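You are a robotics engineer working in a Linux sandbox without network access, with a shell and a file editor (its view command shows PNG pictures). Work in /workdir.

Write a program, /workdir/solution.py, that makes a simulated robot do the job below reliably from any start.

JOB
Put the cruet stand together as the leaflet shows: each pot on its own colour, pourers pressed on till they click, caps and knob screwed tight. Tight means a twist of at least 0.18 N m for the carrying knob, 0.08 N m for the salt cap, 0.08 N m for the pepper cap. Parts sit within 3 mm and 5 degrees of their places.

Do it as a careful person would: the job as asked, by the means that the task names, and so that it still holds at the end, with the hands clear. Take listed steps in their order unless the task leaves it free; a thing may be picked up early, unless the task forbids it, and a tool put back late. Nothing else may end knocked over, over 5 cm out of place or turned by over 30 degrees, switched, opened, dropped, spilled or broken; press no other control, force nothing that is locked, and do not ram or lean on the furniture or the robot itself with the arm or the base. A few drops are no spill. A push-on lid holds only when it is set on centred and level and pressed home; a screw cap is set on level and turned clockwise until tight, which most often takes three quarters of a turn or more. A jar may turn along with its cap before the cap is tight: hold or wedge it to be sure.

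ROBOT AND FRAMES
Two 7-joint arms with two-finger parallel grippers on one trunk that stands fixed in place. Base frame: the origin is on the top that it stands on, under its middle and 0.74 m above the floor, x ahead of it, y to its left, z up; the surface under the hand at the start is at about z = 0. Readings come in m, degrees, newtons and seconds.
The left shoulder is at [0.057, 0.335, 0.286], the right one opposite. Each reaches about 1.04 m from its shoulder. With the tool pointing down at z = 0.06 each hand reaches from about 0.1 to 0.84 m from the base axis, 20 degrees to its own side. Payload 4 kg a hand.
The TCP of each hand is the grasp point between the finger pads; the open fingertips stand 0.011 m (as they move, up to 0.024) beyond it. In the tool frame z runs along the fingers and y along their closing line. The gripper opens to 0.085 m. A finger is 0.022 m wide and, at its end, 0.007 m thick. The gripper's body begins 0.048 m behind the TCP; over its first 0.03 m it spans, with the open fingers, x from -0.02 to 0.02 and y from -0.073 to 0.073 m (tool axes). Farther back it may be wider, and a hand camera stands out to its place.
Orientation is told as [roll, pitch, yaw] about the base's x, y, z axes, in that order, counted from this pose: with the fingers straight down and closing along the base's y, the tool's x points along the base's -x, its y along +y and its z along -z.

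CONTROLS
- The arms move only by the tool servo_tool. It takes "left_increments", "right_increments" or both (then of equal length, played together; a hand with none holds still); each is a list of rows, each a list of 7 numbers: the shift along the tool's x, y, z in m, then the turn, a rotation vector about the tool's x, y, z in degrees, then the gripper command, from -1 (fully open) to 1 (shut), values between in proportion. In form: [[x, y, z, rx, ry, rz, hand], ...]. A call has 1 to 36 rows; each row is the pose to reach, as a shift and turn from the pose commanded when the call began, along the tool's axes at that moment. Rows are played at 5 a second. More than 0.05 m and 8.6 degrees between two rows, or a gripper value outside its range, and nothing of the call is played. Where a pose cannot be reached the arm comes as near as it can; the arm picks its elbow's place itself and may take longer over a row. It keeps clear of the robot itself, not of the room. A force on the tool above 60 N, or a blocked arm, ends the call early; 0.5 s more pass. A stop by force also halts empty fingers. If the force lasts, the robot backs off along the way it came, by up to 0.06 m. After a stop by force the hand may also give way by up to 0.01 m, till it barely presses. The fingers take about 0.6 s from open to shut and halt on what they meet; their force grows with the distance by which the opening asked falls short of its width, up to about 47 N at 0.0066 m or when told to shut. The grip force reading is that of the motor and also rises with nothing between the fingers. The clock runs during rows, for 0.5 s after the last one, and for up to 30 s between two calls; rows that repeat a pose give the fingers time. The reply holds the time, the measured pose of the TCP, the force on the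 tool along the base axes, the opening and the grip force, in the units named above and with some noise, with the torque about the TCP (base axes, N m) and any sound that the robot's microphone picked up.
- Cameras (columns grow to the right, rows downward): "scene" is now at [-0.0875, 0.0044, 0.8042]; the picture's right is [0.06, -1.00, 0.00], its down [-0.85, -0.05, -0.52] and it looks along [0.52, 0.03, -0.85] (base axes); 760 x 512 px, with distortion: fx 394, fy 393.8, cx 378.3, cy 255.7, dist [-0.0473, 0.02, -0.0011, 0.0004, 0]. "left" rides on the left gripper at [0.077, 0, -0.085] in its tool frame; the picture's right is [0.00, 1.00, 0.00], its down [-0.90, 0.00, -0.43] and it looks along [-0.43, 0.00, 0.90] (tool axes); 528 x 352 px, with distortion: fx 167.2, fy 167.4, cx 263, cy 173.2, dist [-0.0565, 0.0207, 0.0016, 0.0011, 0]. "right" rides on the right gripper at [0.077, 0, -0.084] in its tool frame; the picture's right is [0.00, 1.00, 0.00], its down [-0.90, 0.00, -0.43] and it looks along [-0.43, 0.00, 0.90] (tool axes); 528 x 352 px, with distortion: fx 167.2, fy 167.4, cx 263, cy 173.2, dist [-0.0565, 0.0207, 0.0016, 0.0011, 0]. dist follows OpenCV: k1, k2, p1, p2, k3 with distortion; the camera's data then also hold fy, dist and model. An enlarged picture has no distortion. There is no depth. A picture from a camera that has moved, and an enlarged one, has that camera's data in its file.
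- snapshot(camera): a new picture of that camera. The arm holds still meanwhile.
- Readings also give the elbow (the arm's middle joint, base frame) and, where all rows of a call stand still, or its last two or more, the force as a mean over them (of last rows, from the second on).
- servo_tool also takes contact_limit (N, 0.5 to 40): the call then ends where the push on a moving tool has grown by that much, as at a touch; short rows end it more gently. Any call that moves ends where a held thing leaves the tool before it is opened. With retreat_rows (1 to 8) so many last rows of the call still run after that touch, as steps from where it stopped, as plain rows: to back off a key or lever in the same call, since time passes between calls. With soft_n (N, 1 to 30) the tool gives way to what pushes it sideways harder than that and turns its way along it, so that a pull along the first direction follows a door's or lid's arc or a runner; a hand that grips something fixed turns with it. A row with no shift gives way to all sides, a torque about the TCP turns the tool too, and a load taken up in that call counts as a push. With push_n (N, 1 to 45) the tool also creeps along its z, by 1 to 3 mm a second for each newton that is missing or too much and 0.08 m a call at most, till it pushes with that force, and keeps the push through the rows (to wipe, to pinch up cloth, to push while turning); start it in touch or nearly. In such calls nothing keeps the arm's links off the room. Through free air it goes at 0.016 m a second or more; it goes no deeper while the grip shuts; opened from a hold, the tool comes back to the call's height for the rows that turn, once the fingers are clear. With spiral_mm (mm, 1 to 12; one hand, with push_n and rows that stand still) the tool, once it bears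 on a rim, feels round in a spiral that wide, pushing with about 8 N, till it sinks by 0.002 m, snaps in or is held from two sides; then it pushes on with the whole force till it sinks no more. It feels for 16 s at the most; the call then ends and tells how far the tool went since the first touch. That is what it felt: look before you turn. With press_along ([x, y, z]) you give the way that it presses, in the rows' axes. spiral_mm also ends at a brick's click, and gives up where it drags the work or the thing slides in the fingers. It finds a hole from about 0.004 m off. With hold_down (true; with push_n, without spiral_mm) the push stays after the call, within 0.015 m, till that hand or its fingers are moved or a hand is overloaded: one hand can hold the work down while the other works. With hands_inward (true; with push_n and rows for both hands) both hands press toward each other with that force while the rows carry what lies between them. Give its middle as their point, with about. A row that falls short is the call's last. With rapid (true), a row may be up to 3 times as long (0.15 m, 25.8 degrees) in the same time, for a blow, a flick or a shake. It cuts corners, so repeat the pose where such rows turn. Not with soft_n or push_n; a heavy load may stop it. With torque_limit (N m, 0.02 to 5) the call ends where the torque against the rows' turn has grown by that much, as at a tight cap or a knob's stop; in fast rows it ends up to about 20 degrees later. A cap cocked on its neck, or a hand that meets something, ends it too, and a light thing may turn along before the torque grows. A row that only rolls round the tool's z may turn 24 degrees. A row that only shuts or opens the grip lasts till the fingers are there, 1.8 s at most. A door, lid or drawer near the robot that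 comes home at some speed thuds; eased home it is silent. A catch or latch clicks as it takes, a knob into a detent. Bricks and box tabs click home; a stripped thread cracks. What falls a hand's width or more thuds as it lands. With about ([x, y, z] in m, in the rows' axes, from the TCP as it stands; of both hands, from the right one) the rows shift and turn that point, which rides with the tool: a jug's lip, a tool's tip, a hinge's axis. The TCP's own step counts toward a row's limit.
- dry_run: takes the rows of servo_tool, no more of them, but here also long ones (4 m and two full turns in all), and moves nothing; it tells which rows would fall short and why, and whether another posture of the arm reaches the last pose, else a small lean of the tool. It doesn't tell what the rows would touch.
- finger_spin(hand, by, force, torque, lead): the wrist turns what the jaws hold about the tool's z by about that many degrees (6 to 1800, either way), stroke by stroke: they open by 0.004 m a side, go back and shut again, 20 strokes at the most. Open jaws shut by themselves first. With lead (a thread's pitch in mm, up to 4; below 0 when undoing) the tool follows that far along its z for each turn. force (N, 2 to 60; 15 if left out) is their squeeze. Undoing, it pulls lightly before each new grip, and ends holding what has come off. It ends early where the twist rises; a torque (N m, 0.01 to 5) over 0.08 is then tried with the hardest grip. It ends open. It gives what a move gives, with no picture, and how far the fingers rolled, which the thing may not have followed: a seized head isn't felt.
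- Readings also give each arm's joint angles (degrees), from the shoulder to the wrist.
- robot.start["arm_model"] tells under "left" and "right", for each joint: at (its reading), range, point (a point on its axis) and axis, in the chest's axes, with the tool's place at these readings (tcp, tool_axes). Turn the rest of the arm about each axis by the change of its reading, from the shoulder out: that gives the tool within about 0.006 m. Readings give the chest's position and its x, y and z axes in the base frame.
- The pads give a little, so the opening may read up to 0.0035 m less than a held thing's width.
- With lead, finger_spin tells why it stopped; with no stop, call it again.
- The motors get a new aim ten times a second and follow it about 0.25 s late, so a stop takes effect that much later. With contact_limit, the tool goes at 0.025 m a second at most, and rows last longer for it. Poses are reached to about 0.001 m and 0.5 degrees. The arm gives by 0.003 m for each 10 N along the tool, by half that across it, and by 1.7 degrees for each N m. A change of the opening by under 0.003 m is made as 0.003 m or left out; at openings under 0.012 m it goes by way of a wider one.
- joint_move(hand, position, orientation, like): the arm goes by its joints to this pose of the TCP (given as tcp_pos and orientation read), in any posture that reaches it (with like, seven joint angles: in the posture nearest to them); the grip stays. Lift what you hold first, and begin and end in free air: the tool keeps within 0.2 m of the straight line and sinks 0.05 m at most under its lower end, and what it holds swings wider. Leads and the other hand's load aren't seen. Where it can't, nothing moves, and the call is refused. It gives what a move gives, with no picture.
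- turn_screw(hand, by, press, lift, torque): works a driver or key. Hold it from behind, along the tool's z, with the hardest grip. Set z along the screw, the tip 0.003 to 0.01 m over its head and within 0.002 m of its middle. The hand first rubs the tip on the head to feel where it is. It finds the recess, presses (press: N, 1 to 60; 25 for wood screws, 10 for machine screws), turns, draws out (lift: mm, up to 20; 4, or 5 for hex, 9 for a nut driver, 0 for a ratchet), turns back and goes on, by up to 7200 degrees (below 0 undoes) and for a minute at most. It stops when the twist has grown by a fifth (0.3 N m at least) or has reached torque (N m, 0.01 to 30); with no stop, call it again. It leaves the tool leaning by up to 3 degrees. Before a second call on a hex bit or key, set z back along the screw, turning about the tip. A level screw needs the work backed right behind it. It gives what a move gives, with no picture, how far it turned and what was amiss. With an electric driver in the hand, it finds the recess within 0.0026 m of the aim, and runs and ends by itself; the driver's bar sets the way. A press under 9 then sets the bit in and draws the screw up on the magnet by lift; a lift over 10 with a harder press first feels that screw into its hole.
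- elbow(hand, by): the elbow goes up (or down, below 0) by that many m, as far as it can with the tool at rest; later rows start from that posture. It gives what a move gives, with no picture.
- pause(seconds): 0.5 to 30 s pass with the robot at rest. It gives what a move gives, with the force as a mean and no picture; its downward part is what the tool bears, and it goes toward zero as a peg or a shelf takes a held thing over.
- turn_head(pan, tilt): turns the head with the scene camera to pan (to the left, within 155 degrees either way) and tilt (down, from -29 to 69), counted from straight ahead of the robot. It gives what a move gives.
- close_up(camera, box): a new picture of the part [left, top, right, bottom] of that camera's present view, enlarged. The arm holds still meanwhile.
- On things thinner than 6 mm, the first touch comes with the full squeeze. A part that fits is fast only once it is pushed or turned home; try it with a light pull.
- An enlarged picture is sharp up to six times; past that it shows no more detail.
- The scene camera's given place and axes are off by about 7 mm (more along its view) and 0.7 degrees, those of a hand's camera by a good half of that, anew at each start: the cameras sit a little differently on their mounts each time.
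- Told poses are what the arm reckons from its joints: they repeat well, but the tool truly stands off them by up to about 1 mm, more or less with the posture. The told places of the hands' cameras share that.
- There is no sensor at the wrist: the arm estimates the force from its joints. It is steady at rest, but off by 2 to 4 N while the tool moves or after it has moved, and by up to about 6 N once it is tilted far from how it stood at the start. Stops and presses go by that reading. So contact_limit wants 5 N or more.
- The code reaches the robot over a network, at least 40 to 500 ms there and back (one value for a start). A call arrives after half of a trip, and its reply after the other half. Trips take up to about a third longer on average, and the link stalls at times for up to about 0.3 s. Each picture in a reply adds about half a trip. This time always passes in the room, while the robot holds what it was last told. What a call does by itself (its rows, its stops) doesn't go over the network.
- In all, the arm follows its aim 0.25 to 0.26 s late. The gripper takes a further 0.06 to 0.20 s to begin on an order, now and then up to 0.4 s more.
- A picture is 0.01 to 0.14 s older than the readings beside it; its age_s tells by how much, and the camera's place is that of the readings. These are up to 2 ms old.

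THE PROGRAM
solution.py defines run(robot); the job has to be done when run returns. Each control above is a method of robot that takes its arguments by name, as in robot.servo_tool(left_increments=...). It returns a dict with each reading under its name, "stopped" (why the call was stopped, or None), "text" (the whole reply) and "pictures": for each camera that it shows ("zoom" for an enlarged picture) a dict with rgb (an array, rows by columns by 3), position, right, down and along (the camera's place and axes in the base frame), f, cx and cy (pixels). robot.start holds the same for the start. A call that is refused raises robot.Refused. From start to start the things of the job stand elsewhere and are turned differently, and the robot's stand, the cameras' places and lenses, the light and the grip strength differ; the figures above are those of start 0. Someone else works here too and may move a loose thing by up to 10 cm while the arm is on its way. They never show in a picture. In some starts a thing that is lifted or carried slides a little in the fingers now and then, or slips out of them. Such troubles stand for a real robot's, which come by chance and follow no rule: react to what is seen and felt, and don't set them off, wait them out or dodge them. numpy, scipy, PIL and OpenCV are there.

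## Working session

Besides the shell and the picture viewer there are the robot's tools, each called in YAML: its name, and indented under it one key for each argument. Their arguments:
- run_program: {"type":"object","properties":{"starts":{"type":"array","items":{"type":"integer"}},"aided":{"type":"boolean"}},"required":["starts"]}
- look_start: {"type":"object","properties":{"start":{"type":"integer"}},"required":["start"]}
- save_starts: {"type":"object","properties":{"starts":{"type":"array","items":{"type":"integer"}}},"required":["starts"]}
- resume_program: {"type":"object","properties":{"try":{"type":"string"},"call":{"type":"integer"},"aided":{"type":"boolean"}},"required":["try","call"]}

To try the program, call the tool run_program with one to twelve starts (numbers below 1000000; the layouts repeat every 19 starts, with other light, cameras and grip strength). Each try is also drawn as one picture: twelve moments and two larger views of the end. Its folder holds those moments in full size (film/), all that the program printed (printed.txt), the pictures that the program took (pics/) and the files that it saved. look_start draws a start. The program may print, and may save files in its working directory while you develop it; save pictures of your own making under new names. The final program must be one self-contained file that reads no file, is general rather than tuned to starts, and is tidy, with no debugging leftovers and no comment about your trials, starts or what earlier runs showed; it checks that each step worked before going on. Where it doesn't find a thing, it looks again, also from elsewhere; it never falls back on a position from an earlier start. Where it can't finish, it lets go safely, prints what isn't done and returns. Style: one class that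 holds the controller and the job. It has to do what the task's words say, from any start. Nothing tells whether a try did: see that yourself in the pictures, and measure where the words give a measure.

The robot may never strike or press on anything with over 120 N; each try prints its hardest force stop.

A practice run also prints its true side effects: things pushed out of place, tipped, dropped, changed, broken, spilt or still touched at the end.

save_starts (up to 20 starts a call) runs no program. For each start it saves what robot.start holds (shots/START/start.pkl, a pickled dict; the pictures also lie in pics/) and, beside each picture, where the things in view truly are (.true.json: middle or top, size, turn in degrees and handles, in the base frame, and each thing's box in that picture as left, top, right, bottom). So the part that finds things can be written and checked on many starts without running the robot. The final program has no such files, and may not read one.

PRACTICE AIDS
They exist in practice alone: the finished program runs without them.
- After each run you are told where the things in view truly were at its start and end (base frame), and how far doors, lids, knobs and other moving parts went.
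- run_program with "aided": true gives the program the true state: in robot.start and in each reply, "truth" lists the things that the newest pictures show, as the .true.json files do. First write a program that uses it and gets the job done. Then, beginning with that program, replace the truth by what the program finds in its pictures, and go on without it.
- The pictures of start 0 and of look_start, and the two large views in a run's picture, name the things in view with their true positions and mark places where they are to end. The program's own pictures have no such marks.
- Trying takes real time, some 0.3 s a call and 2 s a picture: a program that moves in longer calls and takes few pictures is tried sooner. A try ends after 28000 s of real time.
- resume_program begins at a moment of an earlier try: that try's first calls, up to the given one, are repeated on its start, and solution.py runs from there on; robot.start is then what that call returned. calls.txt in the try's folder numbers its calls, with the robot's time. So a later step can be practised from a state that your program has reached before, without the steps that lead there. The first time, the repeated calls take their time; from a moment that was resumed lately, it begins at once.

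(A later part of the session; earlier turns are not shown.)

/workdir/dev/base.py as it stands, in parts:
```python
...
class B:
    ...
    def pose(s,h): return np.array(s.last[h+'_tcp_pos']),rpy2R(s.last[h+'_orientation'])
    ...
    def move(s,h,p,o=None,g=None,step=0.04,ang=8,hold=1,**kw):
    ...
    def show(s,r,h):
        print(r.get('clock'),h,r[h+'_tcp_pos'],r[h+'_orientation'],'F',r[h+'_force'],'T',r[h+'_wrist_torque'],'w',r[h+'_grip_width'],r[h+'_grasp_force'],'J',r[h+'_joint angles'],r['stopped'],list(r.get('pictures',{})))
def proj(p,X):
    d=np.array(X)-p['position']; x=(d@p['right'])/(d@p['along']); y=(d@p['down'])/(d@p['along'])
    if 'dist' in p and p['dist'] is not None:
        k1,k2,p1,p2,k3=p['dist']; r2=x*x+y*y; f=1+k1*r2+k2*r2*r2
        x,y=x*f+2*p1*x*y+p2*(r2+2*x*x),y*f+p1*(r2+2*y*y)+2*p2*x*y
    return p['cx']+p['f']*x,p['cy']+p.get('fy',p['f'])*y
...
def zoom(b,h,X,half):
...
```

View /tmp/a.png

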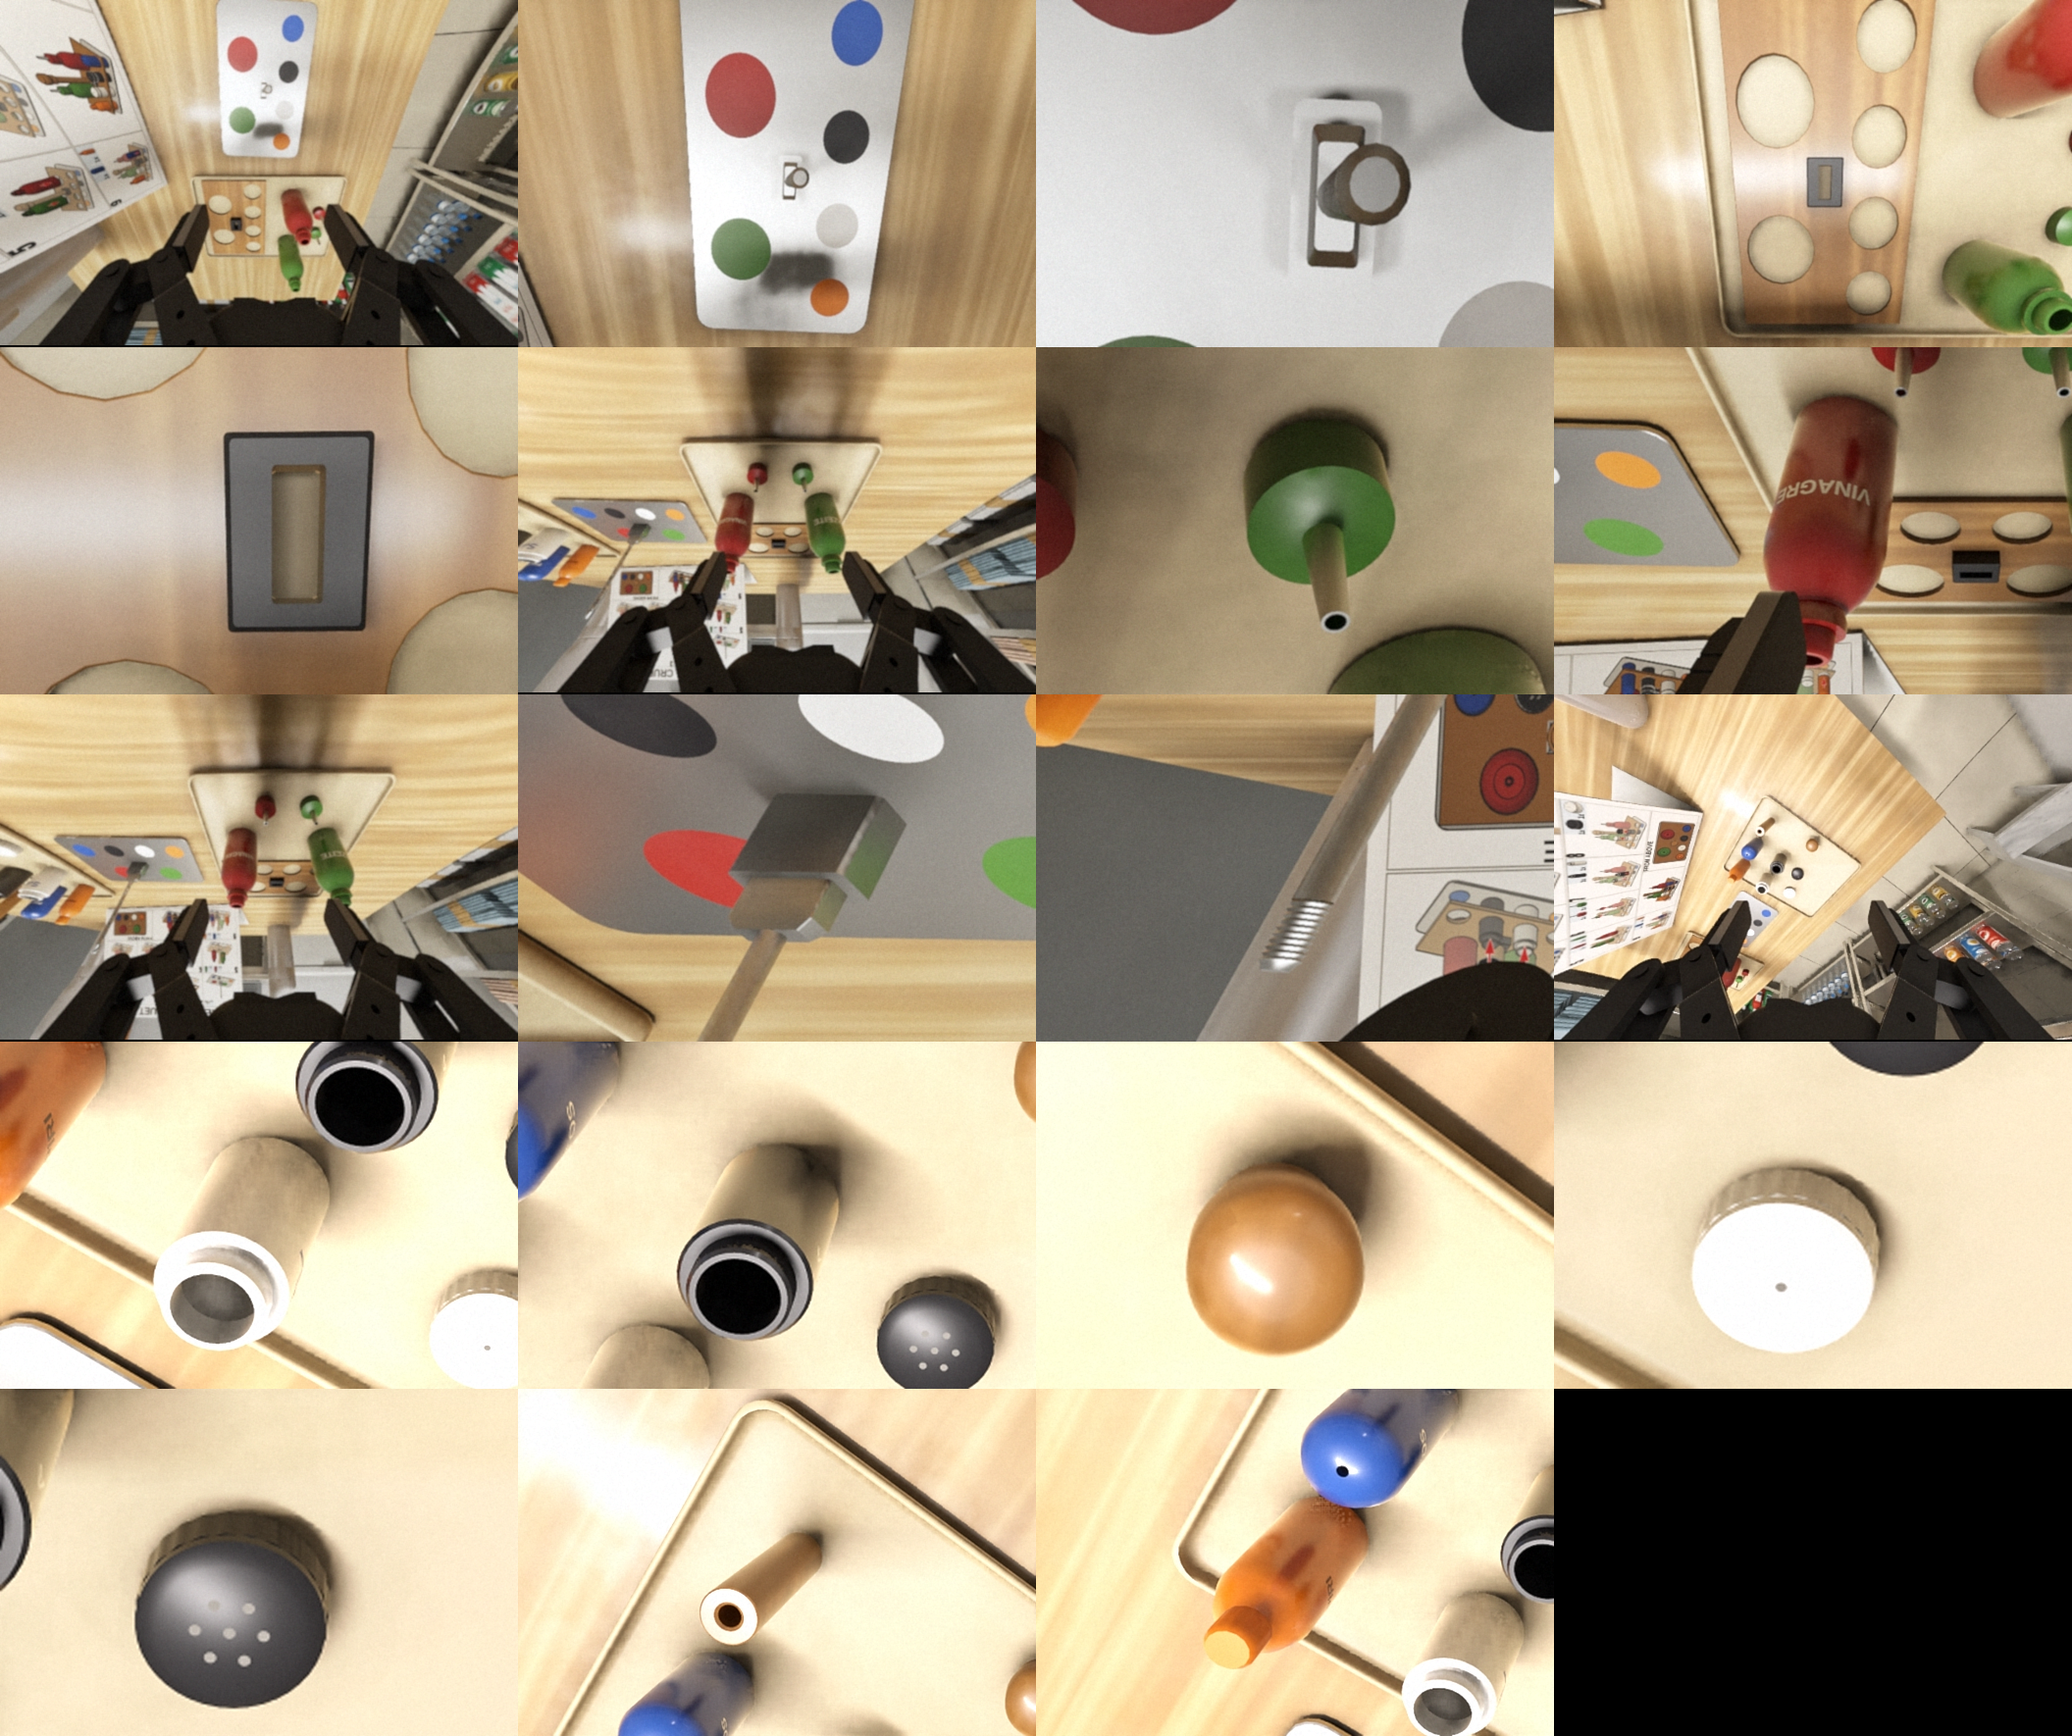

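```bash
cd /workdir; cat > solution.py <<'EOF'
import sys,os
sys.path.insert(0,'/workdir/dev')
from base import *
def run(robot):
    b=B(robot)
    log=[]
    def Z(tag,h,X,half):
        r=zoom(b,h,X,half)
        if r: log.append((tag,h,r['pictures']['zoom'],b.pose(h)))
    def M(h,p,o):
        r=b.move(h,p,o,hold=2); b.show(r,h)
    F=[0.492,-0.03]; P=[0.437,-0.29]
    M('left',[0.45,0.5,0.35],[0,0,0])
    for yaw in (0,-90,-180,-270):
        M('right',F+[0.2],[0,0,yaw]); Z('foot','right',F+[0],0.12); Z('post','right',F+[0.15],0.02)
    M('right',F+[0.32],[0,0,-270]); Z('foot','right',F+[0],0.12)
    # oblique on the pedestal
    M('right',[0.492,-0.13,0.25],[0,0,-270])
    M('right',[0.492,-0.13,0.12],[0,-25,-270]); Z('ped','right',F+[0.025],0.035); Z('footob','right',F+[0.0],0.09);Z('postob','right',F+[0.12],0.05)
    M('right',[0.492,-0.13,0.25],[0,0,-270])
    for yaw in (-270,-180,-90):
        M('right',P+[0.19],[0,0,yaw]); Z('plate','right',P+[0],0.115)
        M('right',P+[0.19],[0,0,yaw]); Z('hub','right',P+[0.01],0.03)
    M('right',[0.5,-0.2,0.22],[0,0,-90])
    M('right',[0.583,-0.15,0.2],[0,0,-90])
    M('right',[0.6,-0.15,0.15],[0,-15,-90]); Z('vinegar','right',[0.553,-0.228,0.06],0.07); Z('vneck','right',[0.553,-0.228,0.105],0.025); Z('pourer','right',[0.613,-0.262,0.02],0.03)
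    M('right',[0.5,-0.3,0.3],[0,0,-90])
    M('left',[0.45,0.2,0.3],[0,0,0])
    for yaw in (0,90,180,270):
        M('left',F+[0.2],[0,0,yaw]); Z('foot','left',F+[0],0.12); Z('post','left',F+[0.15],0.02)
    M('left',[0.5,0.36,0.25],[0,0,270])
    M('left',[0.47,0.36,0.13],[0,-35,270])
    Z('knob','left',[0.51,0.314,0.019],0.025); Z('sleeve','left',[0.4,0.3,0.054],0.06);Z('sleevetop','left',[0.4,0.3,0.1],0.02); Z('pepper','left',[0.47,0.23,0.034],0.045); Z('pcap','left',[0.529,0.223,0.011],0.025);Z('tooth','left',[0.4,0.23,0.04],0.05)
    M('left',[0.47,0.36,0.25],[0,0,270])
    M('left',[0.5,0.2,0.25],[0,0,180])
    M('left',[0.5,0.16,0.14],[0,-25,180])
    Z('salt','left',[0.47,0.16,0.034],0.045);Z('scap','left',[0.545,0.16,0.011],0.025);Z('piri','left',[0.4,0.16,0.047],0.055)
    M('left',[0.5,0.2,0.25],[0,0,180])
    pickle.dump(log,open('log.pkl','wb'))
EOF
```

```text
(no output)
```

run_program:
  starts: [3]
  aided: true

```text
start 3: the program ran to its end; ended at 105 s after 68 calls; force stops 0; side effects: none; picture: runs/007_start3/film.png
truly, at the start (base frame, m): cruet stand foot middle [0.492, -0.03, 0.079], turned 88.0 degrees; holder plate middle [0.437, -0.29, 0.012], turned 90.0 degrees; handle sleeve middle [0.4, 0.3, 0.054], turned 90.0 degrees; oil cruet middle [0.553, -0.352, 0.059], turned 90.0 degrees; vinegar cruet middle [0.553, -0.228, 0.059], turned 90.0 degrees; salt shaker middle [0.47, 0.16, 0.034], turned 90.0 degrees; pepper shaker middle [0.47, 0.23, 0.034], turned 90.0 degrees; piri-piri bottle middle [0.4, 0.16, 0.047], turned 90.0 degrees; toothpick pot middle [0.4, 0.23, 0.041], turned 90.0 degrees; carrying knob middle [0.51, 0.314, 0.019], turned 113.0 degrees; oil pourer middle [0.613, -0.318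, 0.023], turned 90.0 degrees; vinegar pourer middle [0.613, -0.262, 0.023], turned 90.0 degrees; salt cap middle [0.545, 0.16, 0.011], turned 90.0 degrees; pepper cap middle [0.529, 0.223, 0.011], turned 91.0 degrees; shaker tray middle [0.505, 0.23, 0.013], turned 90.0 degrees; cruet stand leaflet middle [0.186, 0.003, 0.133], turned 96.0 degrees
truly, at the end (base frame, m): cruet stand foot middle [0.492, -0.03, 0.079], turned 88.0 degrees; holder plate middle [0.437, -0.29, 0.012], turned 90.0 degrees; handle sleeve middle [0.4, 0.3, 0.054], turned 90.0 degrees; oil cruet middle [0.553, -0.352, 0.059], turned 90.0 degrees; vinegar cruet middle [0.553, -0.228, 0.059], turned 90.0 degrees; salt shaker middle [0.47, 0.16, 0.034], turned 90.0 degrees; pepper shaker middle [0.47, 0.23, 0.034], turned 90.0 degrees; piri-piri bottle middle [0.4, 0.16, 0.047], turned 90.0 degrees; toothpick pot middle [0.4, 0.23, 0.041], turned 90.0 degrees; carrying knob middle [0.51, 0.314, 0.019], turned 113.0 degrees; oil pourer middle [0.613, -0.318, 0.023], turned 90.0 degrees; vinegar pourer middle [0.613, -0.262, 0.023], turned 90.0 degrees; salt cap middle [0.545, 0.16, 0.011], turned 90.0 degrees; pepper cap middle [0.529, 0.223, 0.011], turned 91.0 degrees; shaker tray middle [0.505, 0.23, 0.013], turned 90.0 degrees; cruet tray middle [0.505, -0.29, 0.006], turned 90.0 degrees
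0.0853 0.1 J [10.7, 18.7, 9.7, 85.2, -3.2, 76.4, 89.3] None []
64.2 left [0.4499, 0.1999, 0.3009] [0.0, 0.0, 0.0] F [1.3, -1.3, -0.6] T [0.27, 0.37, 0.11] w 0.0853 0.1 J [-26.7, 30.5, -71.9, 88.9, 29.1, 81.9, 133.0] None []
67.0 left [0.4921, -0.0298, 0.1994] [0.0, 0.0, 0.0] F [0.9, -1.0, -0.3] T [0.1, 0.34, 0.34] w 0.0853 0.0 J [14.5, 50.6, -56.6, 68.8, 40.8, 80.4, 113.4] None []
zoom [159, 73, 366, 212] 2.46 times; 
zoom [230, 164, 294, 207] 8.21 times; 
72.0 left [0.4918, -0.0302, 0.2011] [0.1, -0.1, 89.9] F [1.9, -0.4, -0.1] T [0.12, 0.35, 0.04] w 0.0853 0.1 J [21.9, 44.2, -36.6, 68.8, 25.5, 74.9, 33.1] None []
zoom [159, 73, 365, 211] 2.48 times; 
zoom [230, 163, 294, 206] 8.21 times; 
77.1 left [0.4923, -0.0296, 0.1999] [0.2, 0.0, -180.0] F [-0.1, -0.8, 0.8] T [0.21, 0.15, 0.09] w 0.0853 0.1 J [32.2, 39.9, -14.1, 69.9, 9.3, 71.1, -46.2] None []
zoom [159, 74, 366, 212] 2.46 times; 
zoom [230, 164, 295, 207] 8.10 times; 
82.1 left [0.4917, -0.0305, 0.1997] [0.4, -0.1, -90.1] F [1.9, -0.9, -0.4] T [0.16, 0.39, 0.21] w 0.0853 0.1 J [43.6, 38.8, 7.2, 70.6, -4.6, 70.5, -126.4] None []
zoom [158, 73, 366, 211] 2.45 times; 
zoom [230, 163, 295, 207] 8.03 times; 
86.7 left [0.4988, 0.3607, 0.251] [0.0, 0.0, -89.8] F [2.2, -1.6, -0.2] T [0.19, 0.39, -0.02] w 0.0853 0.0 J [6.0, 20.8, 14.3, 91.8, -5.4, 68.1, -80.8] None []
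89.0 left [0.4694, 0.3599, 0.13] [-0.3, -34.9, -89.7] F [-0.2, -2.5, 1.3] T [0.43, -0.12, 0.2] w 0.0853 0.2 J [-25.4, 37.0, 2.2, 102.1, -35.9, 64.0, -40.0] None []
zoom [265, 120, 326, 160] 8.55 times; 
zoom [130, 120, 280, 220] 3.41 times; 
zoom [169, 188, 226, 226] 8.96 times; 
zoom [221, 154, 305, 209] 6.25 times; 
zoom [275, 157, 319, 186] 11.92 times;
zoom [173, 153, 266, 216] 5.53 times; 
95.1 left [0.4707, 0.3602, 0.2501] [0.2, 0.0, -90.0] F [1.4, -1.7, -0.2] T [0.34, 0.29, -0.02] w 0.0853 0.1 J [4.8, 17.0, 12.1, 97.4, -3.9, 65.8, -81.6] None []
98.8 left [0.4991, 0.1996, 0.2495] [-0.1, -0.2, -180.0] F [1.0, -0.5, 1.0] T [0.04, 0.28, 0.13] w 0.0853 0.0 J [10.1, 23.7, -9.3, 87.6, 4.0, 69.2, -20.0] None []
101.0 left [0.4997, 0.1596, 0.1396] [-0.1, -25.1, 179.7] F [1.8, -1.2, 0.1] T [0.2, 0.37, 0.08] w 0.0853 0.1 J [11.9, 49.4, -9.8, 68.1, -0.6, 86.8, -19.3] None []
zoom [206, 111, 319, 186] 4.60 times; 
zoom [222, 47, 302, 100] 6.29 times; 
zoom [207, 152, 319, 227] 4.67 times; 
105.0 left [0.4995, 0.2006, 0.2509] [0.2, 0.1, -179.8] F [0.5, -0.7, 0.1] T [0.13, 0.3, 0.03] w 0.0853 0.0 J [10.2, 23.4, -8.8, 87.8, 3.5, 68.9, -19.7] None []
```

```bash
cd /workdir; grep -v zoom runs/007_start3/printed.txt | cut -c1-190; ls runs/007_start3
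```

```text
2.6 left [0.4498, 0.5005, 0.3492] [0.0, 0.0, 0.0] F [0.9, -1.8, 0.5] T [0.37, 0.17, 0.05] w 0.0853 0.0 J [-67.5, 35.1, -80.8, 78.8, 34.6, 93.9, 171.5] None []
5.1 right [0.4918, -0.0301, 0.1992] [0.0, -0.1, 0.0] F [-2.9, -1.3, -1.3] T [-0.03, -0.6, -0.01] w 0.0853 0.1 J [24.6, 35.7, -17.4, 78.6, 10.9, 67.3, 136.9] None []
10.2 right [0.4927, -0.03, 0.2003] [-0.3, 0.1, -89.8] F [-1.2, 0.4, -0.1] T [-0.16, -0.25, -0.13] w 0.0853 0.1 J [36.9, 34.4, 4.3, 78.7, -2.9, 67.2, 57.9] None []
15.2 right [0.4916, -0.0296, 0.2005] [0.1, 0.1, 179.6] F [-1.3, 0.6, -1.0] T [-0.23, -0.24, -0.16] w 0.0853 0.1 J [50.3, 35.5, 26.7, 79.8, -16.1, 68.4, -22.4] None []
20.3 right [0.492, -0.0305, 0.1997] [-0.3, 0.0, 90.2] F [-1.3, 0.6, 0.8] T [-0.14, -0.19, -0.04] w 0.0853 0.0 J [62.1, 40.3, 49.7, 80.6, -30.9, 72.9, -100.1] None []
23.7 right [0.4926, -0.0304, 0.3199] [0.0, 0.0, 90.2] F [-1.4, 0.3, -1.1] T [-0.18, -0.07, -0.15] w 0.0853 0.0 J [60.4, 35.7, 52.3, 64.6, -27.5, 91.4, -104.6] None []
26.6 right [0.4906, -0.1298, 0.2504] [0.1, 0.0, 89.8] F [-0.8, -0.3, -0.6] T [-0.06, 0.0, -0.05] w 0.0853 0.0 J [56.9, 31.3, 52.4, 85.8, -25.2, 75.4, -92.4] None []
28.7 right [0.4921, -0.1299, 0.1204] [0.0, -24.9, 89.8] F [-1.8, 0.2, -0.9] T [-0.05, -0.28, -0.2] w 0.0853 0.1 J [29.7, 35.5, 30.4, 106.6, -54.7, 54.9, -56.4] None []
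32.8 right [0.4921, -0.1307, 0.2497] [0.1, -0.4, 90.0] F [-0.5, -0.9, -1.3] T [0.11, -0.01, 0.03] w 0.0853 0.1 J [54.1, 30.1, 47.6, 85.8, -23.0, 74.2, -94.0] None []
35.1 right [0.4374, -0.2895, 0.1906] [0.1, 0.1, 90.1] F [-1.7, -0.5, -0.6] T [0.14, -0.16, 0.06] w 0.0853 0.0 J [43.6, 22.3, 50.5, 110.1, -20.3, 57.1, -73.8] None []
37.4 right [0.4375, -0.2906, 0.1894] [0.2, 0.2, 90.1] F [-1.0, -0.5, -0.1] T [0.12, 0.01, 0.15] w 0.0853 0.0 J [43.4, 22.5, 50.4, 110.2, -20.4, 56.9, -73.6] None []
41.8 right [0.4368, -0.2898, 0.1905] [0.2, 0.3, 179.8] F [-2.1, 0.4, -1.0] T [-0.11, -0.38, -0.09] w 0.0853 0.1 J [28.3, 18.2, 28.7, 110.1, -10.5, 53.9, 5.0] None []
43.9 right [0.4369, -0.2898, 0.1905] [-0.3, 0.3, -179.8] F [-2.4, 0.2, -0.9] T [0.09, -0.25, 0.0] w 0.0853 0.1 J [27.7, 18.2, 28.4, 110.1, -11.0, 54.0, 6.2] None []
48.3 right [0.4371, -0.2899, 0.1896] [-0.3, 0.0, -89.8] F [-1.4, -0.8, -1.5] T [0.12, -0.06, -0.12] w 0.0853 0.0 J [13.2, 17.7, 9.5, 109.0, -3.6, 53.9, 88.2] None []
50.5 right [0.437, -0.2899, 0.1897] [0.2, 0.1, -90.4] F [-0.8, -1.1, -2.2] T [0.16, -0.09, -0.03] w 0.0853 0.1 J [13.4, 17.4, 9.6, 109.5, -3.7, 53.2, 87.7] None []
53.1 right [0.4994, -0.1996, 0.2194] [-0.3, 0.1, -90.0] F [-1.2, -1.6, -1.3] T [0.2, -0.15, 0.01] w 0.0853 0.1 J [21.1, 24.9, 7.0, 91.4, -3.4, 64.2, 76.9] None []
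55.1 right [0.5835, -0.1503, 0.2004] [0.0, -0.3, -90.0] F [-2.2, -0.1, 0.3] T [0.05, -0.3, 0.1] w 0.0853 0.2 J [22.4, 37.9, 6.3, 72.3, -3.8, 70.1, 73.9] None []
56.8 right [0.5998, -0.1496, 0.1496] [0.1, -14.9, -89.8] F [-1.2, -0.9, -0.7] T [0.03, -0.19, -0.07] w 0.0853 0.0 J [31.9, 47.4, 13.0, 66.2, 4.5, 72.9, 66.2] None []
61.3 right [0.4997, -0.2998, 0.3004] [0.0, 0.0, -90.0] F [-1.0, 0.2, 0.5] T [-0.07, -0.34, -0.01] w 0.0853 0.1 J [10.7, 18.7, 9.7, 85.2, -3.2, 76.4, 89.3] None []
64.2 left [0.4499, 0.1999, 0.3009] [0.0, 0.0, 0.0] F [1.3, -1.3, -0.6] T [0.27, 0.37, 0.11] w 0.0853 0.1 J [-26.7, 30.5, -71.9, 88.9, 29.1, 81.9, 133.0] None []
67.0 left [0.4921, -0.0298, 0.1994] [0.0, 0.0, 0.0] F [0.9, -1.0, -0.3] T [0.1, 0.34, 0.34] w 0.0853 0.0 J [14.5, 50.6, -56.6, 68.8, 40.8, 80.4, 113.4] None []
72.0 left [0.4918, -0.0302, 0.2011] [0.1, -0.1, 89.9] F [1.9, -0.4, -0.1] T [0.12, 0.35, 0.04] w 0.0853 0.1 J [21.9, 44.2, -36.6, 68.8, 25.5, 74.9, 33.1] None []
77.1 left [0.4923, -0.0296, 0.1999] [0.2, 0.0, -180.0] F [-0.1, -0.8, 0.8] T [0.21, 0.15, 0.09] w 0.0853 0.1 J [32.2, 39.9, -14.1, 69.9, 9.3, 71.1, -46.2] None []
82.1 left [0.4917, -0.0305, 0.1997] [0.4, -0.1, -90.1] F [1.9, -0.9, -0.4] T [0.16, 0.39, 0.21] w 0.0853 0.1 J [43.6, 38.8, 7.2, 70.6, -4.6, 70.5, -126.4] None []
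86.7 left [0.4988, 0.3607, 0.251] [0.0, 0.0, -89.8] F [2.2, -1.6, -0.2] T [0.19, 0.39, -0.02] w 0.0853 0.0 J [6.0, 20.8, 14.3, 91.8, -5.4, 68.1, -80.8] None []
89.0 left [0.4694, 0.3599, 0.13] [-0.3, -34.9, -89.7] F [-0.2, -2.5, 1.3] T [0.43, -0.12, 0.2] w 0.0853 0.2 J [-25.4, 37.0, 2.2, 102.1, -35.9, 64.0, -40.0] None []
95.1 left [0.4707, 0.3602, 0.2501] [0.2, 0.0, -90.0] F [1.4, -1.7, -0.2] T [0.34, 0.29, -0.02] w 0.0853 0.1 J [4.8, 17.0, 12.1, 97.4, -3.9, 65.8, -81.6] None []
98.8 left [0.4991, 0.1996, 0.2495] [-0.1, -0.2, -180.0] F [1.0, -0.5, 1.0] T [0.04, 0.28, 0.13] w 0.0853 0.0 J [10.1, 23.7, -9.3, 87.6, 4.0, 69.2, -20.0] None []
101.0 left [0.4997, 0.1596, 0.1396] [-0.1, -25.1, 179.7] F [1.8, -1.2, 0.1] T [0.2, 0.37, 0.08] w 0.0853 0.1 J [11.9, 49.4, -9.8, 68.1, -0.6, 86.8, -19.3] None []
105.0 left [0.4995, 0.2006, 0.2509] [0.2, 0.1, -179.8] F [0.5, -0.7, 0.1] T [0.13, 0.3, 0.03] w 0.0853 0.0 J [10.2, 23.4, -8.8, 87.8, 3.5, 68.9, -19.7] None []
calls.txt
film
film.png
log.pkl
pics
printed.txt
solution.py
```

```bash
cd /workdir; cat > dev/vis.py <<'EOF'
import numpy as np, cv2, pickle
from scipy.spatial.transform import Rotation as Rot
from scipy.optimize import least_squares
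from scipy.ndimage import map_coordinates
class V:
    def __init__(s,p,d=None):
        s.p=p; s.rgb=p['rgb']; s.R0=np.array([p['right'],p['down'],p['along']]).T
        u,_,vt=np.linalg.svd(s.R0); s.R0=u@vt
        s.t0=np.array(p['position']); s.f=p['f']; s.c=np.array([p['cx'],p['cy']])
        s.img=cv2.GaussianBlur(s.rgb.astype(np.float32),(0,0),0.8); s.set(np.zeros(6) if d is None else d)
    def set(s,d):
        s.R=s.R0@Rot.from_rotvec(d[3:6]).as_matrix(); s.t=s.t0+s.R0@d[:3]; return s
    def proj(s,X):
        q=(np.asarray(X)-s.t)@s.R; return s.c+s.f*q[...,:2]/q[...,2:]
    def back(s,uv,z):
        uv=np.asarray(uv,float); r=np.concatenate([(uv-s.c)/s.f,np.ones(uv.shape[:-1]+(1,))],-1)@s.R.T
        return s.t+r*((z-s.t[2])/r[...,2:])
    def edges(s,X,T,rng):
        uv=s.proj(X); t=s.proj(X+1e-4*T)-uv; t/=np.linalg.norm(t,axis=1,keepdims=True); n=np.c_[t[:,1],-t[:,0]]
        k=np.arange(-rng-1,rng+1.01,0.5); P=uv[:,None]+k[None,:,None]*n[:,None]
        c=cv2.remap(s.img,P[...,0].astype(np.float32),P[...,1].astype(np.float32),cv2.INTER_LINEAR,borderMode=cv2.BORDER_REPLICATE)
        g=np.linalg.norm(c[:,2:]-c[:,:-2],axis=2); i=g[:,1:-1].argmax(1)+1; a=np.arange(len(i))
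        y0,y1,y2=g[a,i-1],g[a,i],g[a,i+1]; off=k[i+1]+0.5*np.clip(0.5*(y0-y2)/np.minimum(y0-2*y1+y2,-1e-6),-1,1)
        H,W=s.rgb.shape[:2]; ok=(uv[:,0]>3)&(uv[:,0]<W-4)&(uv[:,1]>3)&(uv[:,1]<H-4)&(y1>3)
        return uv+off[:,None]*n,n,ok
def circle(c,r,n=48):
    a=np.arange(n)*2*np.pi/n; return np.array(c)+r*np.c_[np.cos(a),np.sin(a),0*a],np.c_[-np.sin(a),np.cos(a),0*a]
def seg(a,b,n=20):
    a=np.array(a,float);b=np.array(b,float); t=np.linspace(0,1,n)[:,None]; return a+(b-a)*t,np.tile((b-a)/np.linalg.norm(b-a),(n,1))
def Rz(a): return Rot.from_euler('z',a,degrees=True).as_matrix()
def draw(v,Xs,scale=2,col=(0,255,255)):
    im=cv2.resize(v.rgb,None,fx=scale,fy=scale,interpolation=cv2.INTER_CUBIC)
    for p in v.proj(Xs): 
        q=(p+0.5)*scale-0.5
        if 0<=q[0]<im.shape[1]-1 and 0<=q[1]<im.shape[0]-1: im[int(round(q[1])),int(round(q[0]))]=col
    return im
def save(path,ims,cols):
    h=max(i.shape[0] for i in ims); w=max(i.shape[1] for i in ims)
    W=np.zeros((h*((len(ims)+cols-1)//cols),w*cols,3),np.uint8)
    for k,i in enumerate(ims): W[(k//cols)*h:(k//cols)*h+i.shape[0],(k%cols)*w:(k%cols)*w+i.shape[1]]=i
    cv2.imwrite(path,W[...,::-1])
EOF
cat > dev/m1.py <<'EOF'
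from vis import *
log=pickle.load(open('/workdir/runs/007_start3/log.pkl','rb'))
vs=[(h,V(p)) for t,h,p,_ in log if t=='foot']
# foot frame: x along the long side, +y toward the big discs
g0=np.array([[.044,.030,.019],[-.044,.030,.019],[.0795,-.037,.013],[.0265,-.037,.013],[-.0265,-.037,.013],[-.0795,-.037,.013]])
def model(x):
    g=x[15:33].reshape(6,3); z=x[33]; X=[];T=[]
    for u,w,r in g:
        a,b=circle([u,w,z],r); X.append(a);T.append(b)
    R=Rz(x[14]); return np.vstack(X)@R.T+[x[12],x[13],0],np.vstack(T)@R.T
x=np.r_[np.zeros(12),0.492,-0.03,88,g0.ravel(),0.004]
def setv(x):
    for h,v in vs: v.set(x[:6] if h=='right' else x[6:12])
for rng in (12,12,8,5,3,2,2):
    setv(x); X,T=model(x); E=[v.edges(X,T,rng) for h,v in vs]
    def res(x):
        setv(x); X,T=model(x); g=x[15:33].reshape(6,3)
        r=[(((v.proj(X)-e[0])*e[1]).sum(1))[e[2]] for (h,v),e in zip(vs,E)]
        return np.r_[np.concatenate(r),1e5*(g[:,0].sum()),1e5*(g[0,1]-g[1,1]+g[2,1]-g[5,1]),1e5*(g[0,1]-.03),1e5*(x[33]-.004)]
    o=least_squares(res,x,loss='soft_l1',f_scale=max(.3,rng/6),x_scale=np.r_[np.full(14,1e-3),.1,np.full(19,1e-3)]); x=o.x
    print(rng,np.median(abs(o.fun)))
np.set_printoptions(precision=2,suppress=True)
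print(x[:6]*1e3,x[6:12]*1e3,x[12:14]*1e3,x[14]); print(x[15:33].reshape(6,3)*1e3)
setv(x);X,T=model(x)
for (h,v) in vs:
    e=v.edges(X,T,3); d=((v.proj(X)-e[0])*e[1]).sum(1); s=np.linalg.lstsq(e[1][e[2]],d[e[2]],rcond=None)[0]; print(h,s*.28/v.f*1e3,np.std(d[e[2]]))
np.save('/tmp/x1.npy',x)
save('/tmp/a.png',[draw(v,X,1) for h,v in vs[:6]],3)
EOF
cd dev; python3 m1.py
```

```text
12 0.946994755738569
12 0.2655174234116712
8 0.2638664603266182
5 0.2648887229019157
3 0.26028262367435523
2 0.25929224794099126
2 0.2559630692994993
[ -21.79   -1.83    7.16    0.68   85.94 -185.84] [ -15.18   -3.16    7.39    8.69   97.61 -188.44] [489.33 -30.22] 99.58809315969664
[[ 45.76  30.    21.63]
 [-45.83  30.02  21.6 ]
 [ 78.6  -37.69  14.72]
 [ 26.88 -37.69  14.66]
 [-26.74 -37.72  14.87]
 [-78.66 -37.72  14.66]]
right [-0.12 -0.28] 0.4309174816603869
right [-0.11  0.31] 0.4044765687643369
right [0.41 0.11] 0.4874158405944102
right [-0.1  -0.08] 0.31813741439345156
right [ 0.   -0.01] 0.32808734557300334
left [0.19 0.08] 0.28567737733187276
left [-0.1   0.19] 0.26867780047246353
left [-0.28 -0.02] 0.38244133043187856
left [ 0.2  -0.38] 0.4729484993065513
```

View /tmp/a.png

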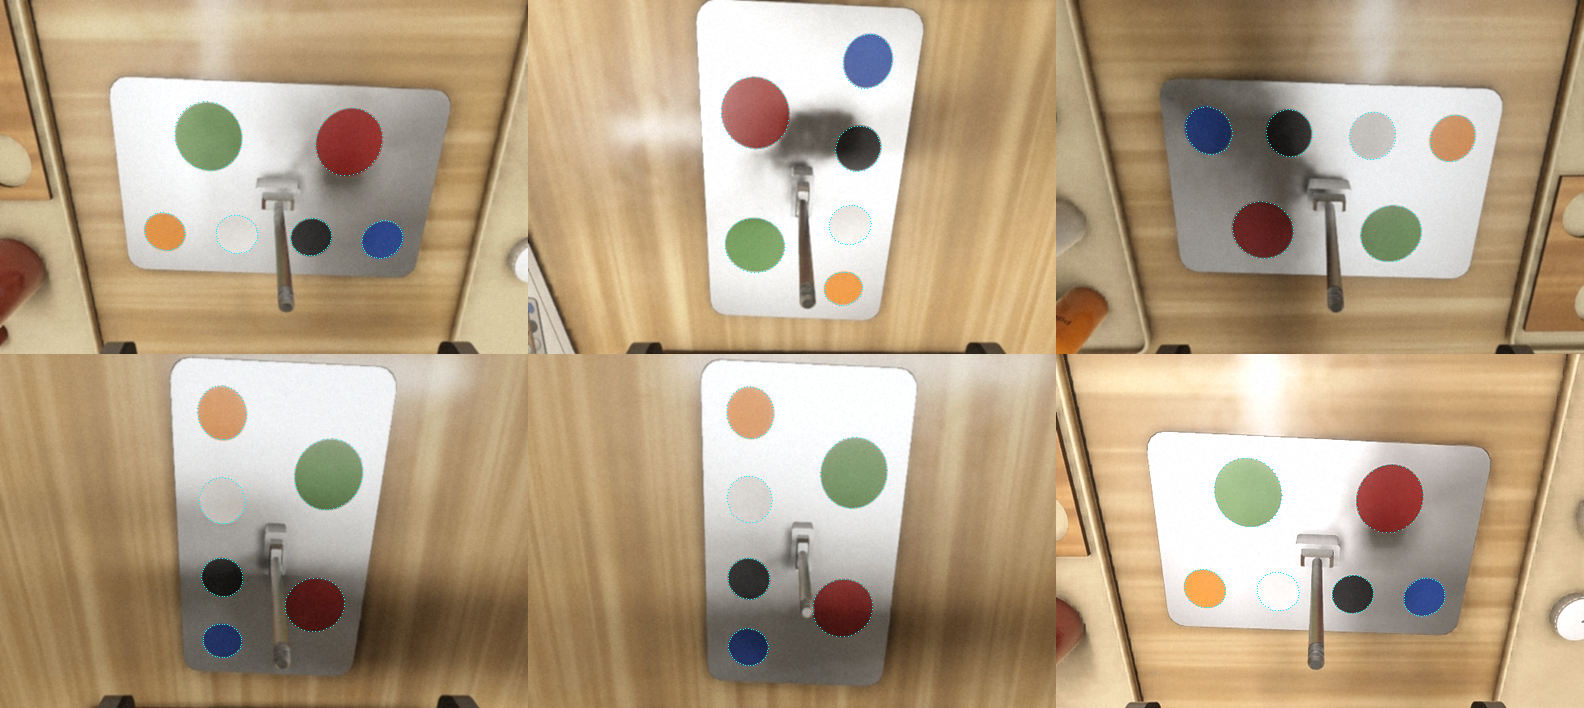

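```bash
cd /workdir/dev; cat > m1.py <<'EOF'
from vis import *
log=pickle.load(open('/workdir/runs/007_start3/log.pkl','rb'))
vs=[(t,h,V(p)) for t,h,p,_ in log if t in('foot','footob','plate')]
g0=np.array([[.045,.028,.0215],[-.045,.028,.0215],[.078,-.039,.015],[.026,-.039,.015],[-.026,-.039,.015],[-.078,-.039,.015]])
def model(x,t):
    X=[];T=[]
    if t=='plate':
        g=x[40:58].reshape(6,3); z=x[37]; hx,hy=.104,.063; o=x[34:37]; cy=x[39]
    else:
        g=x[15:33].reshape(6,3); z=x[33]; hx,hy=.108,.067; o=x[12:15]; cy=x[38]
    for u,w,r in g:
        a,b=circle([u,w,z],r); X.append(a);T.append(b)
    for s in (1,-1):
        a,b=seg([-hx+.02,cy+s*hy,z],[hx-.02,cy+s*hy,z]); X.append(a);T.append(b)
        a,b=seg([s*hx,cy-hy+.02,z],[s*hx,cy+hy-.02,z]); X.append(a);T.append(b)
    R=Rz(o[2]); return np.vstack(X)@R.T+[o[0],o[1],0],np.vstack(T)@R.T
g1=g0.copy(); g1[:2,2]=.026; g1[2:,2]=.019
x=np.r_[np.zeros(12),0.492,-0.03,88,g0.ravel(),0.004, .437,-.29,90,.008,0,0,g1.ravel()]
def setv(x):
    for t,h,v in vs: v.set(x[:6] if h=='right' else x[6:12])
for rng in (12,12,8,5,3,2,2):
    setv(x); E=[v.edges(*model(x,t),rng) for t,h,v in vs]
    def res(x):
        setv(x); M={t:model(x,t)[0] for t in ('foot','footob','plate')}; g=x[15:33].reshape(6,3)
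        r=[(((v.proj(M[t])-e[0])*e[1]).sum(1))[e[2]] for (t,h,v),e in zip(vs,E)]
        return np.r_[np.concatenate(r),1e5*x[38],1e5*x[39],x[:12]*100,1e5*(x[33]-.004),(x[14]-88)*10]
    o=least_squares(res,x,loss='soft_l1',f_scale=max(.3,rng/6),x_scale='jac'); x=o.x
    print(rng,np.median(abs(o.fun)))
np.set_printoptions(precision=2,suppress=True)
print(x[:6]*1e3,x[6:12]*1e3,x[12:14]*1e3,x[14]); print(x[15:33].reshape(6,3)*1e3); print(x[34:36]*1e3,x[36],x[37]*1e3); print(x[40:58].reshape(6,3)*1e3)
setv(x)
for (t,h,v) in vs:
    X,T=model(x,t)
    e=v.edges(X,T,3); d=((v.proj(X)-e[0])*e[1]).sum(1); s=np.linalg.lstsq(e[1][e[2]],d[e[2]],rcond=None)[0]; print(t,h,s*.28/v.f*1e3,np.std(d[e[2]]))
np.save('/tmp/x1.npy',x)
x1=x
ims=[draw(v,model(x,t)[0],1) for t,h,v in vs if t!='foot']
ims+=[p['rgb'] for t,h,p,_ in log if t in ('hub',)][:2]
save('/tmp/a.png',ims,3)
EOF
python3 m1.py
```

```text
12 1.709190692619575
12 0.5042875332498051
8 0.49720870608074946
5 0.43617229312062994
3 0.40357586213579855
2 0.37870034864679103
2 0.37967314669319935
[-6.07 -3.56  0.46 -2.69 -1.14 -3.61] [ 0.92 -3.3   0.68  4.63  9.9  -6.31] [491.29 -29.93] 88.0070761408983
[[ 46.27  32.05  21.77]
 [-45.93  32.03  21.75]
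 [ 79.39 -36.13  14.82]
 [ 27.27 -36.13  14.76]
 [-26.7  -36.17  14.97]
 [-78.96 -36.16  14.78]]
[ 437.07 -290.36] 90.22248311101019 9.739562954899768
[[ 46.07  31.93  23.98]
 [-46.46  32.62  24.71]
 [ 78.85 -35.82  17.34]
 [ 27.57 -36.48  17.7 ]
 [-27.45 -35.52  16.68]
 [-78.14 -36.13  17.28]]
foot right [-0.17 -0.19] 0.5140638652184106
foot right [-0.13  0.24] 0.3871098943784968
foot right [0.26 0.27] 0.46241941706298706
foot right [-0.06 -0.1 ] 0.5130411474134701
foot right [-0.02 -0.14] 0.632838875755099
footob right [ 0.08 -0.29] 0.6476805973780174
plate right [0.07 0.44] 1.256391321369486
plate right [ 0.   -0.02] 1.2505539568021224
plate right [0.22 0.38] 1.4676195783826524
foot left [0.35 0.15] 0.5389314560764789
foot left [-0.22  0.35] 0.5395899350806218
foot left [-0.35 -0.16] 0.5037624571470204
foot left [ 0.2  -0.39] 0.5264726233132463
```

View /tmp/a.png

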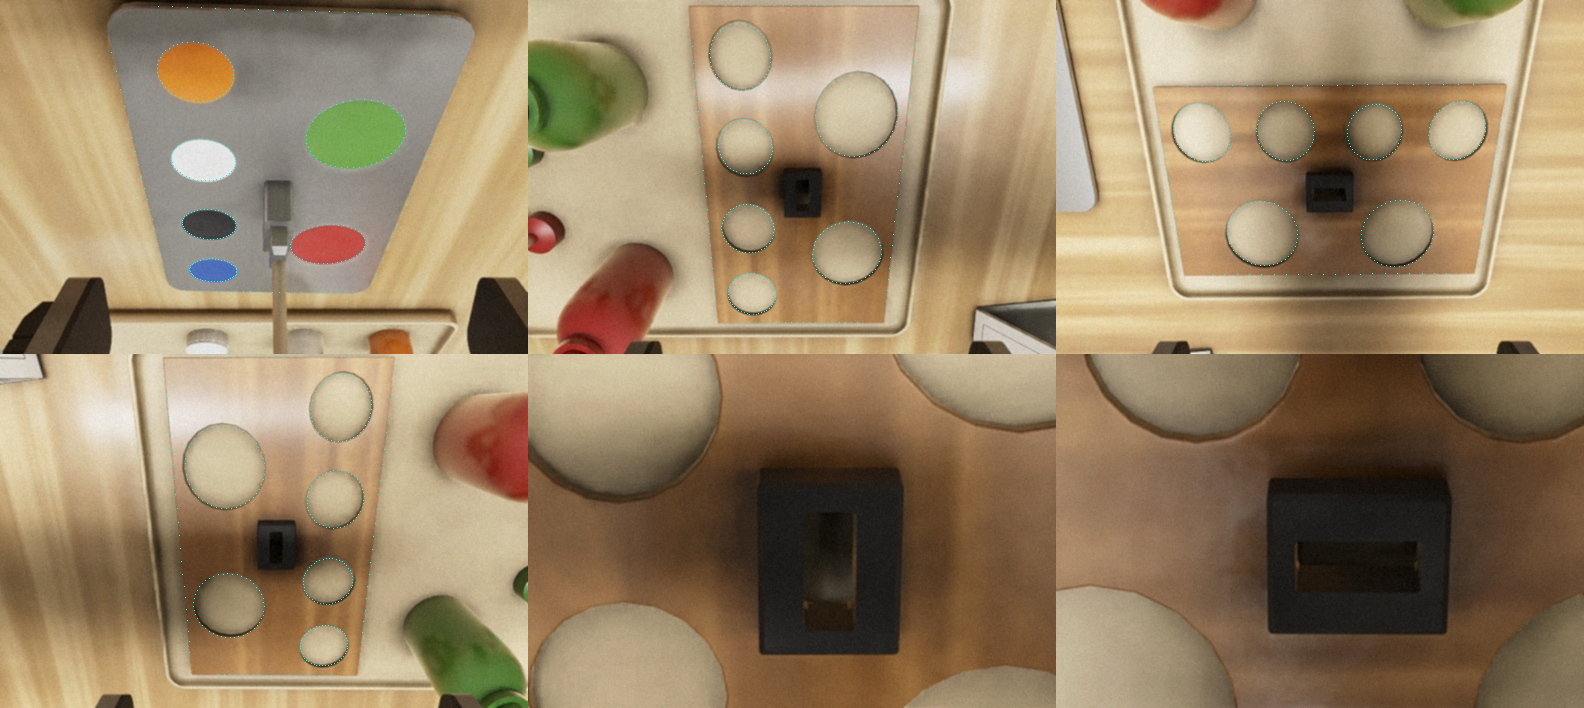

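```bash
cd /workdir/dev; cat >> vis.py <<'EOF'
def ortho(v,o,ex,ey,xr,yr,s=8,grid=5):
    xs=np.arange(xr[0],xr[1],1/s); ys=np.arange(yr[1],yr[0],-1/s)
    P=np.array(o)+1e-3*(xs[None,:,None]*np.array(ex)+ys[:,None,None]*np.array(ey)); uv=v.proj(P).astype(np.float32)
    im=cv2.remap(v.rgb,uv[...,0],uv[...,1],cv2.INTER_CUBIC)
    im=(255*(im/255.)**0.7).astype(np.uint8)
    for x in range(int(np.ceil(xr[0]/grid))*grid,int(xr[1]),grid):
        for y in range(int(np.ceil(yr[0]/grid))*grid,int(yr[1]),grid):
            c=(int(round((x-xr[0])*s)),int(round((yr[1]-y)*s)))
            cv2.drawMarker(im,c,(0,255,255) if (x%10 or y%10) else (255,0,0),cv2.MARKER_CROSS,3 if (x or y) else 9)
        if x%10==0: cv2.putText(im,str(x),(int((x-xr[0])*s)-8,im.shape[0]-3),0,.4,(0,0,255))
    for y in range(int(np.ceil(yr[0]/10))*10,int(yr[1]),10): cv2.putText(im,str(y),(1,int((yr[1]-y)*s)+4),0,.4,(0,0,255))
    return im
import json
from PIL import Image
def loadpic(path):
    p=json.load(open(path.replace('.png','.json'))); p={k:(np.array(v) if isinstance(v,list) else v) for k,v in p.items()}; p['rgb']=np.array(Image.open(path).convert('RGB')); return p
EOF
cat > m2.py <<'EOF'
from vis import *
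x=np.load('/tmp/x1.npy')
log=pickle.load(open('/workdir/runs/007_start3/log.pkl','rb'))
G=lambda tag:[V(p,x[:6] if h=='right' else x[6:12]) for t,h,p,_ in log if t==tag]
R=Rz(90); ims=[]
v=V(loadpic('/workdir/runs/006_start3/pics/012_zoom.png'),x[:6])
ims.append(ortho(v,[.437,-.29,.020],R[:,0],R[:,1],(-25,25),(-25,25),10))
ims.append(ortho(v,[.437,-.29,.008],R[:,0],R[:,1],(-25,25),(-25,25),10))
R=Rz(88)
v=V(loadpic('/workdir/runs/006_start3/pics/007_zoom.png'),x[:6])
ims.append(ortho(v,[.492,-.03,.032],R[:,0],R[:,1],(-25,25),(-25,25),10))
v=V(loadpic('/workdir/runs/006_start3/pics/026_zoom.png'),x[:6])
ims.append(ortho(v,np.array([.492,-.03,0])-R[:,1]*0.004,R[:,0],[0,0,1],(-25,25),(0,50),10))
v=G('ped')[0]
ims.append(ortho(v,np.array([.492,-.03,0])-R[:,0]*0.0135,R[:,1],[0,0,1],(-25,25),(0,50),10))
v=V(loadpic('/workdir/runs/006_start3/pics/027_zoom.png'),x[:6])
d=np.array([.492,-.03,0])-v.t; d[2]=0; d/=np.linalg.norm(d)
ims.append(ortho(v,np.array([.492,-.03,0]),[-d[1],d[0],0],[0,0,1],(-25,25),(115,165),10))
save('/tmp/a.png',ims,3)
EOF
python3 m2.py
```

```text
(no output)
```

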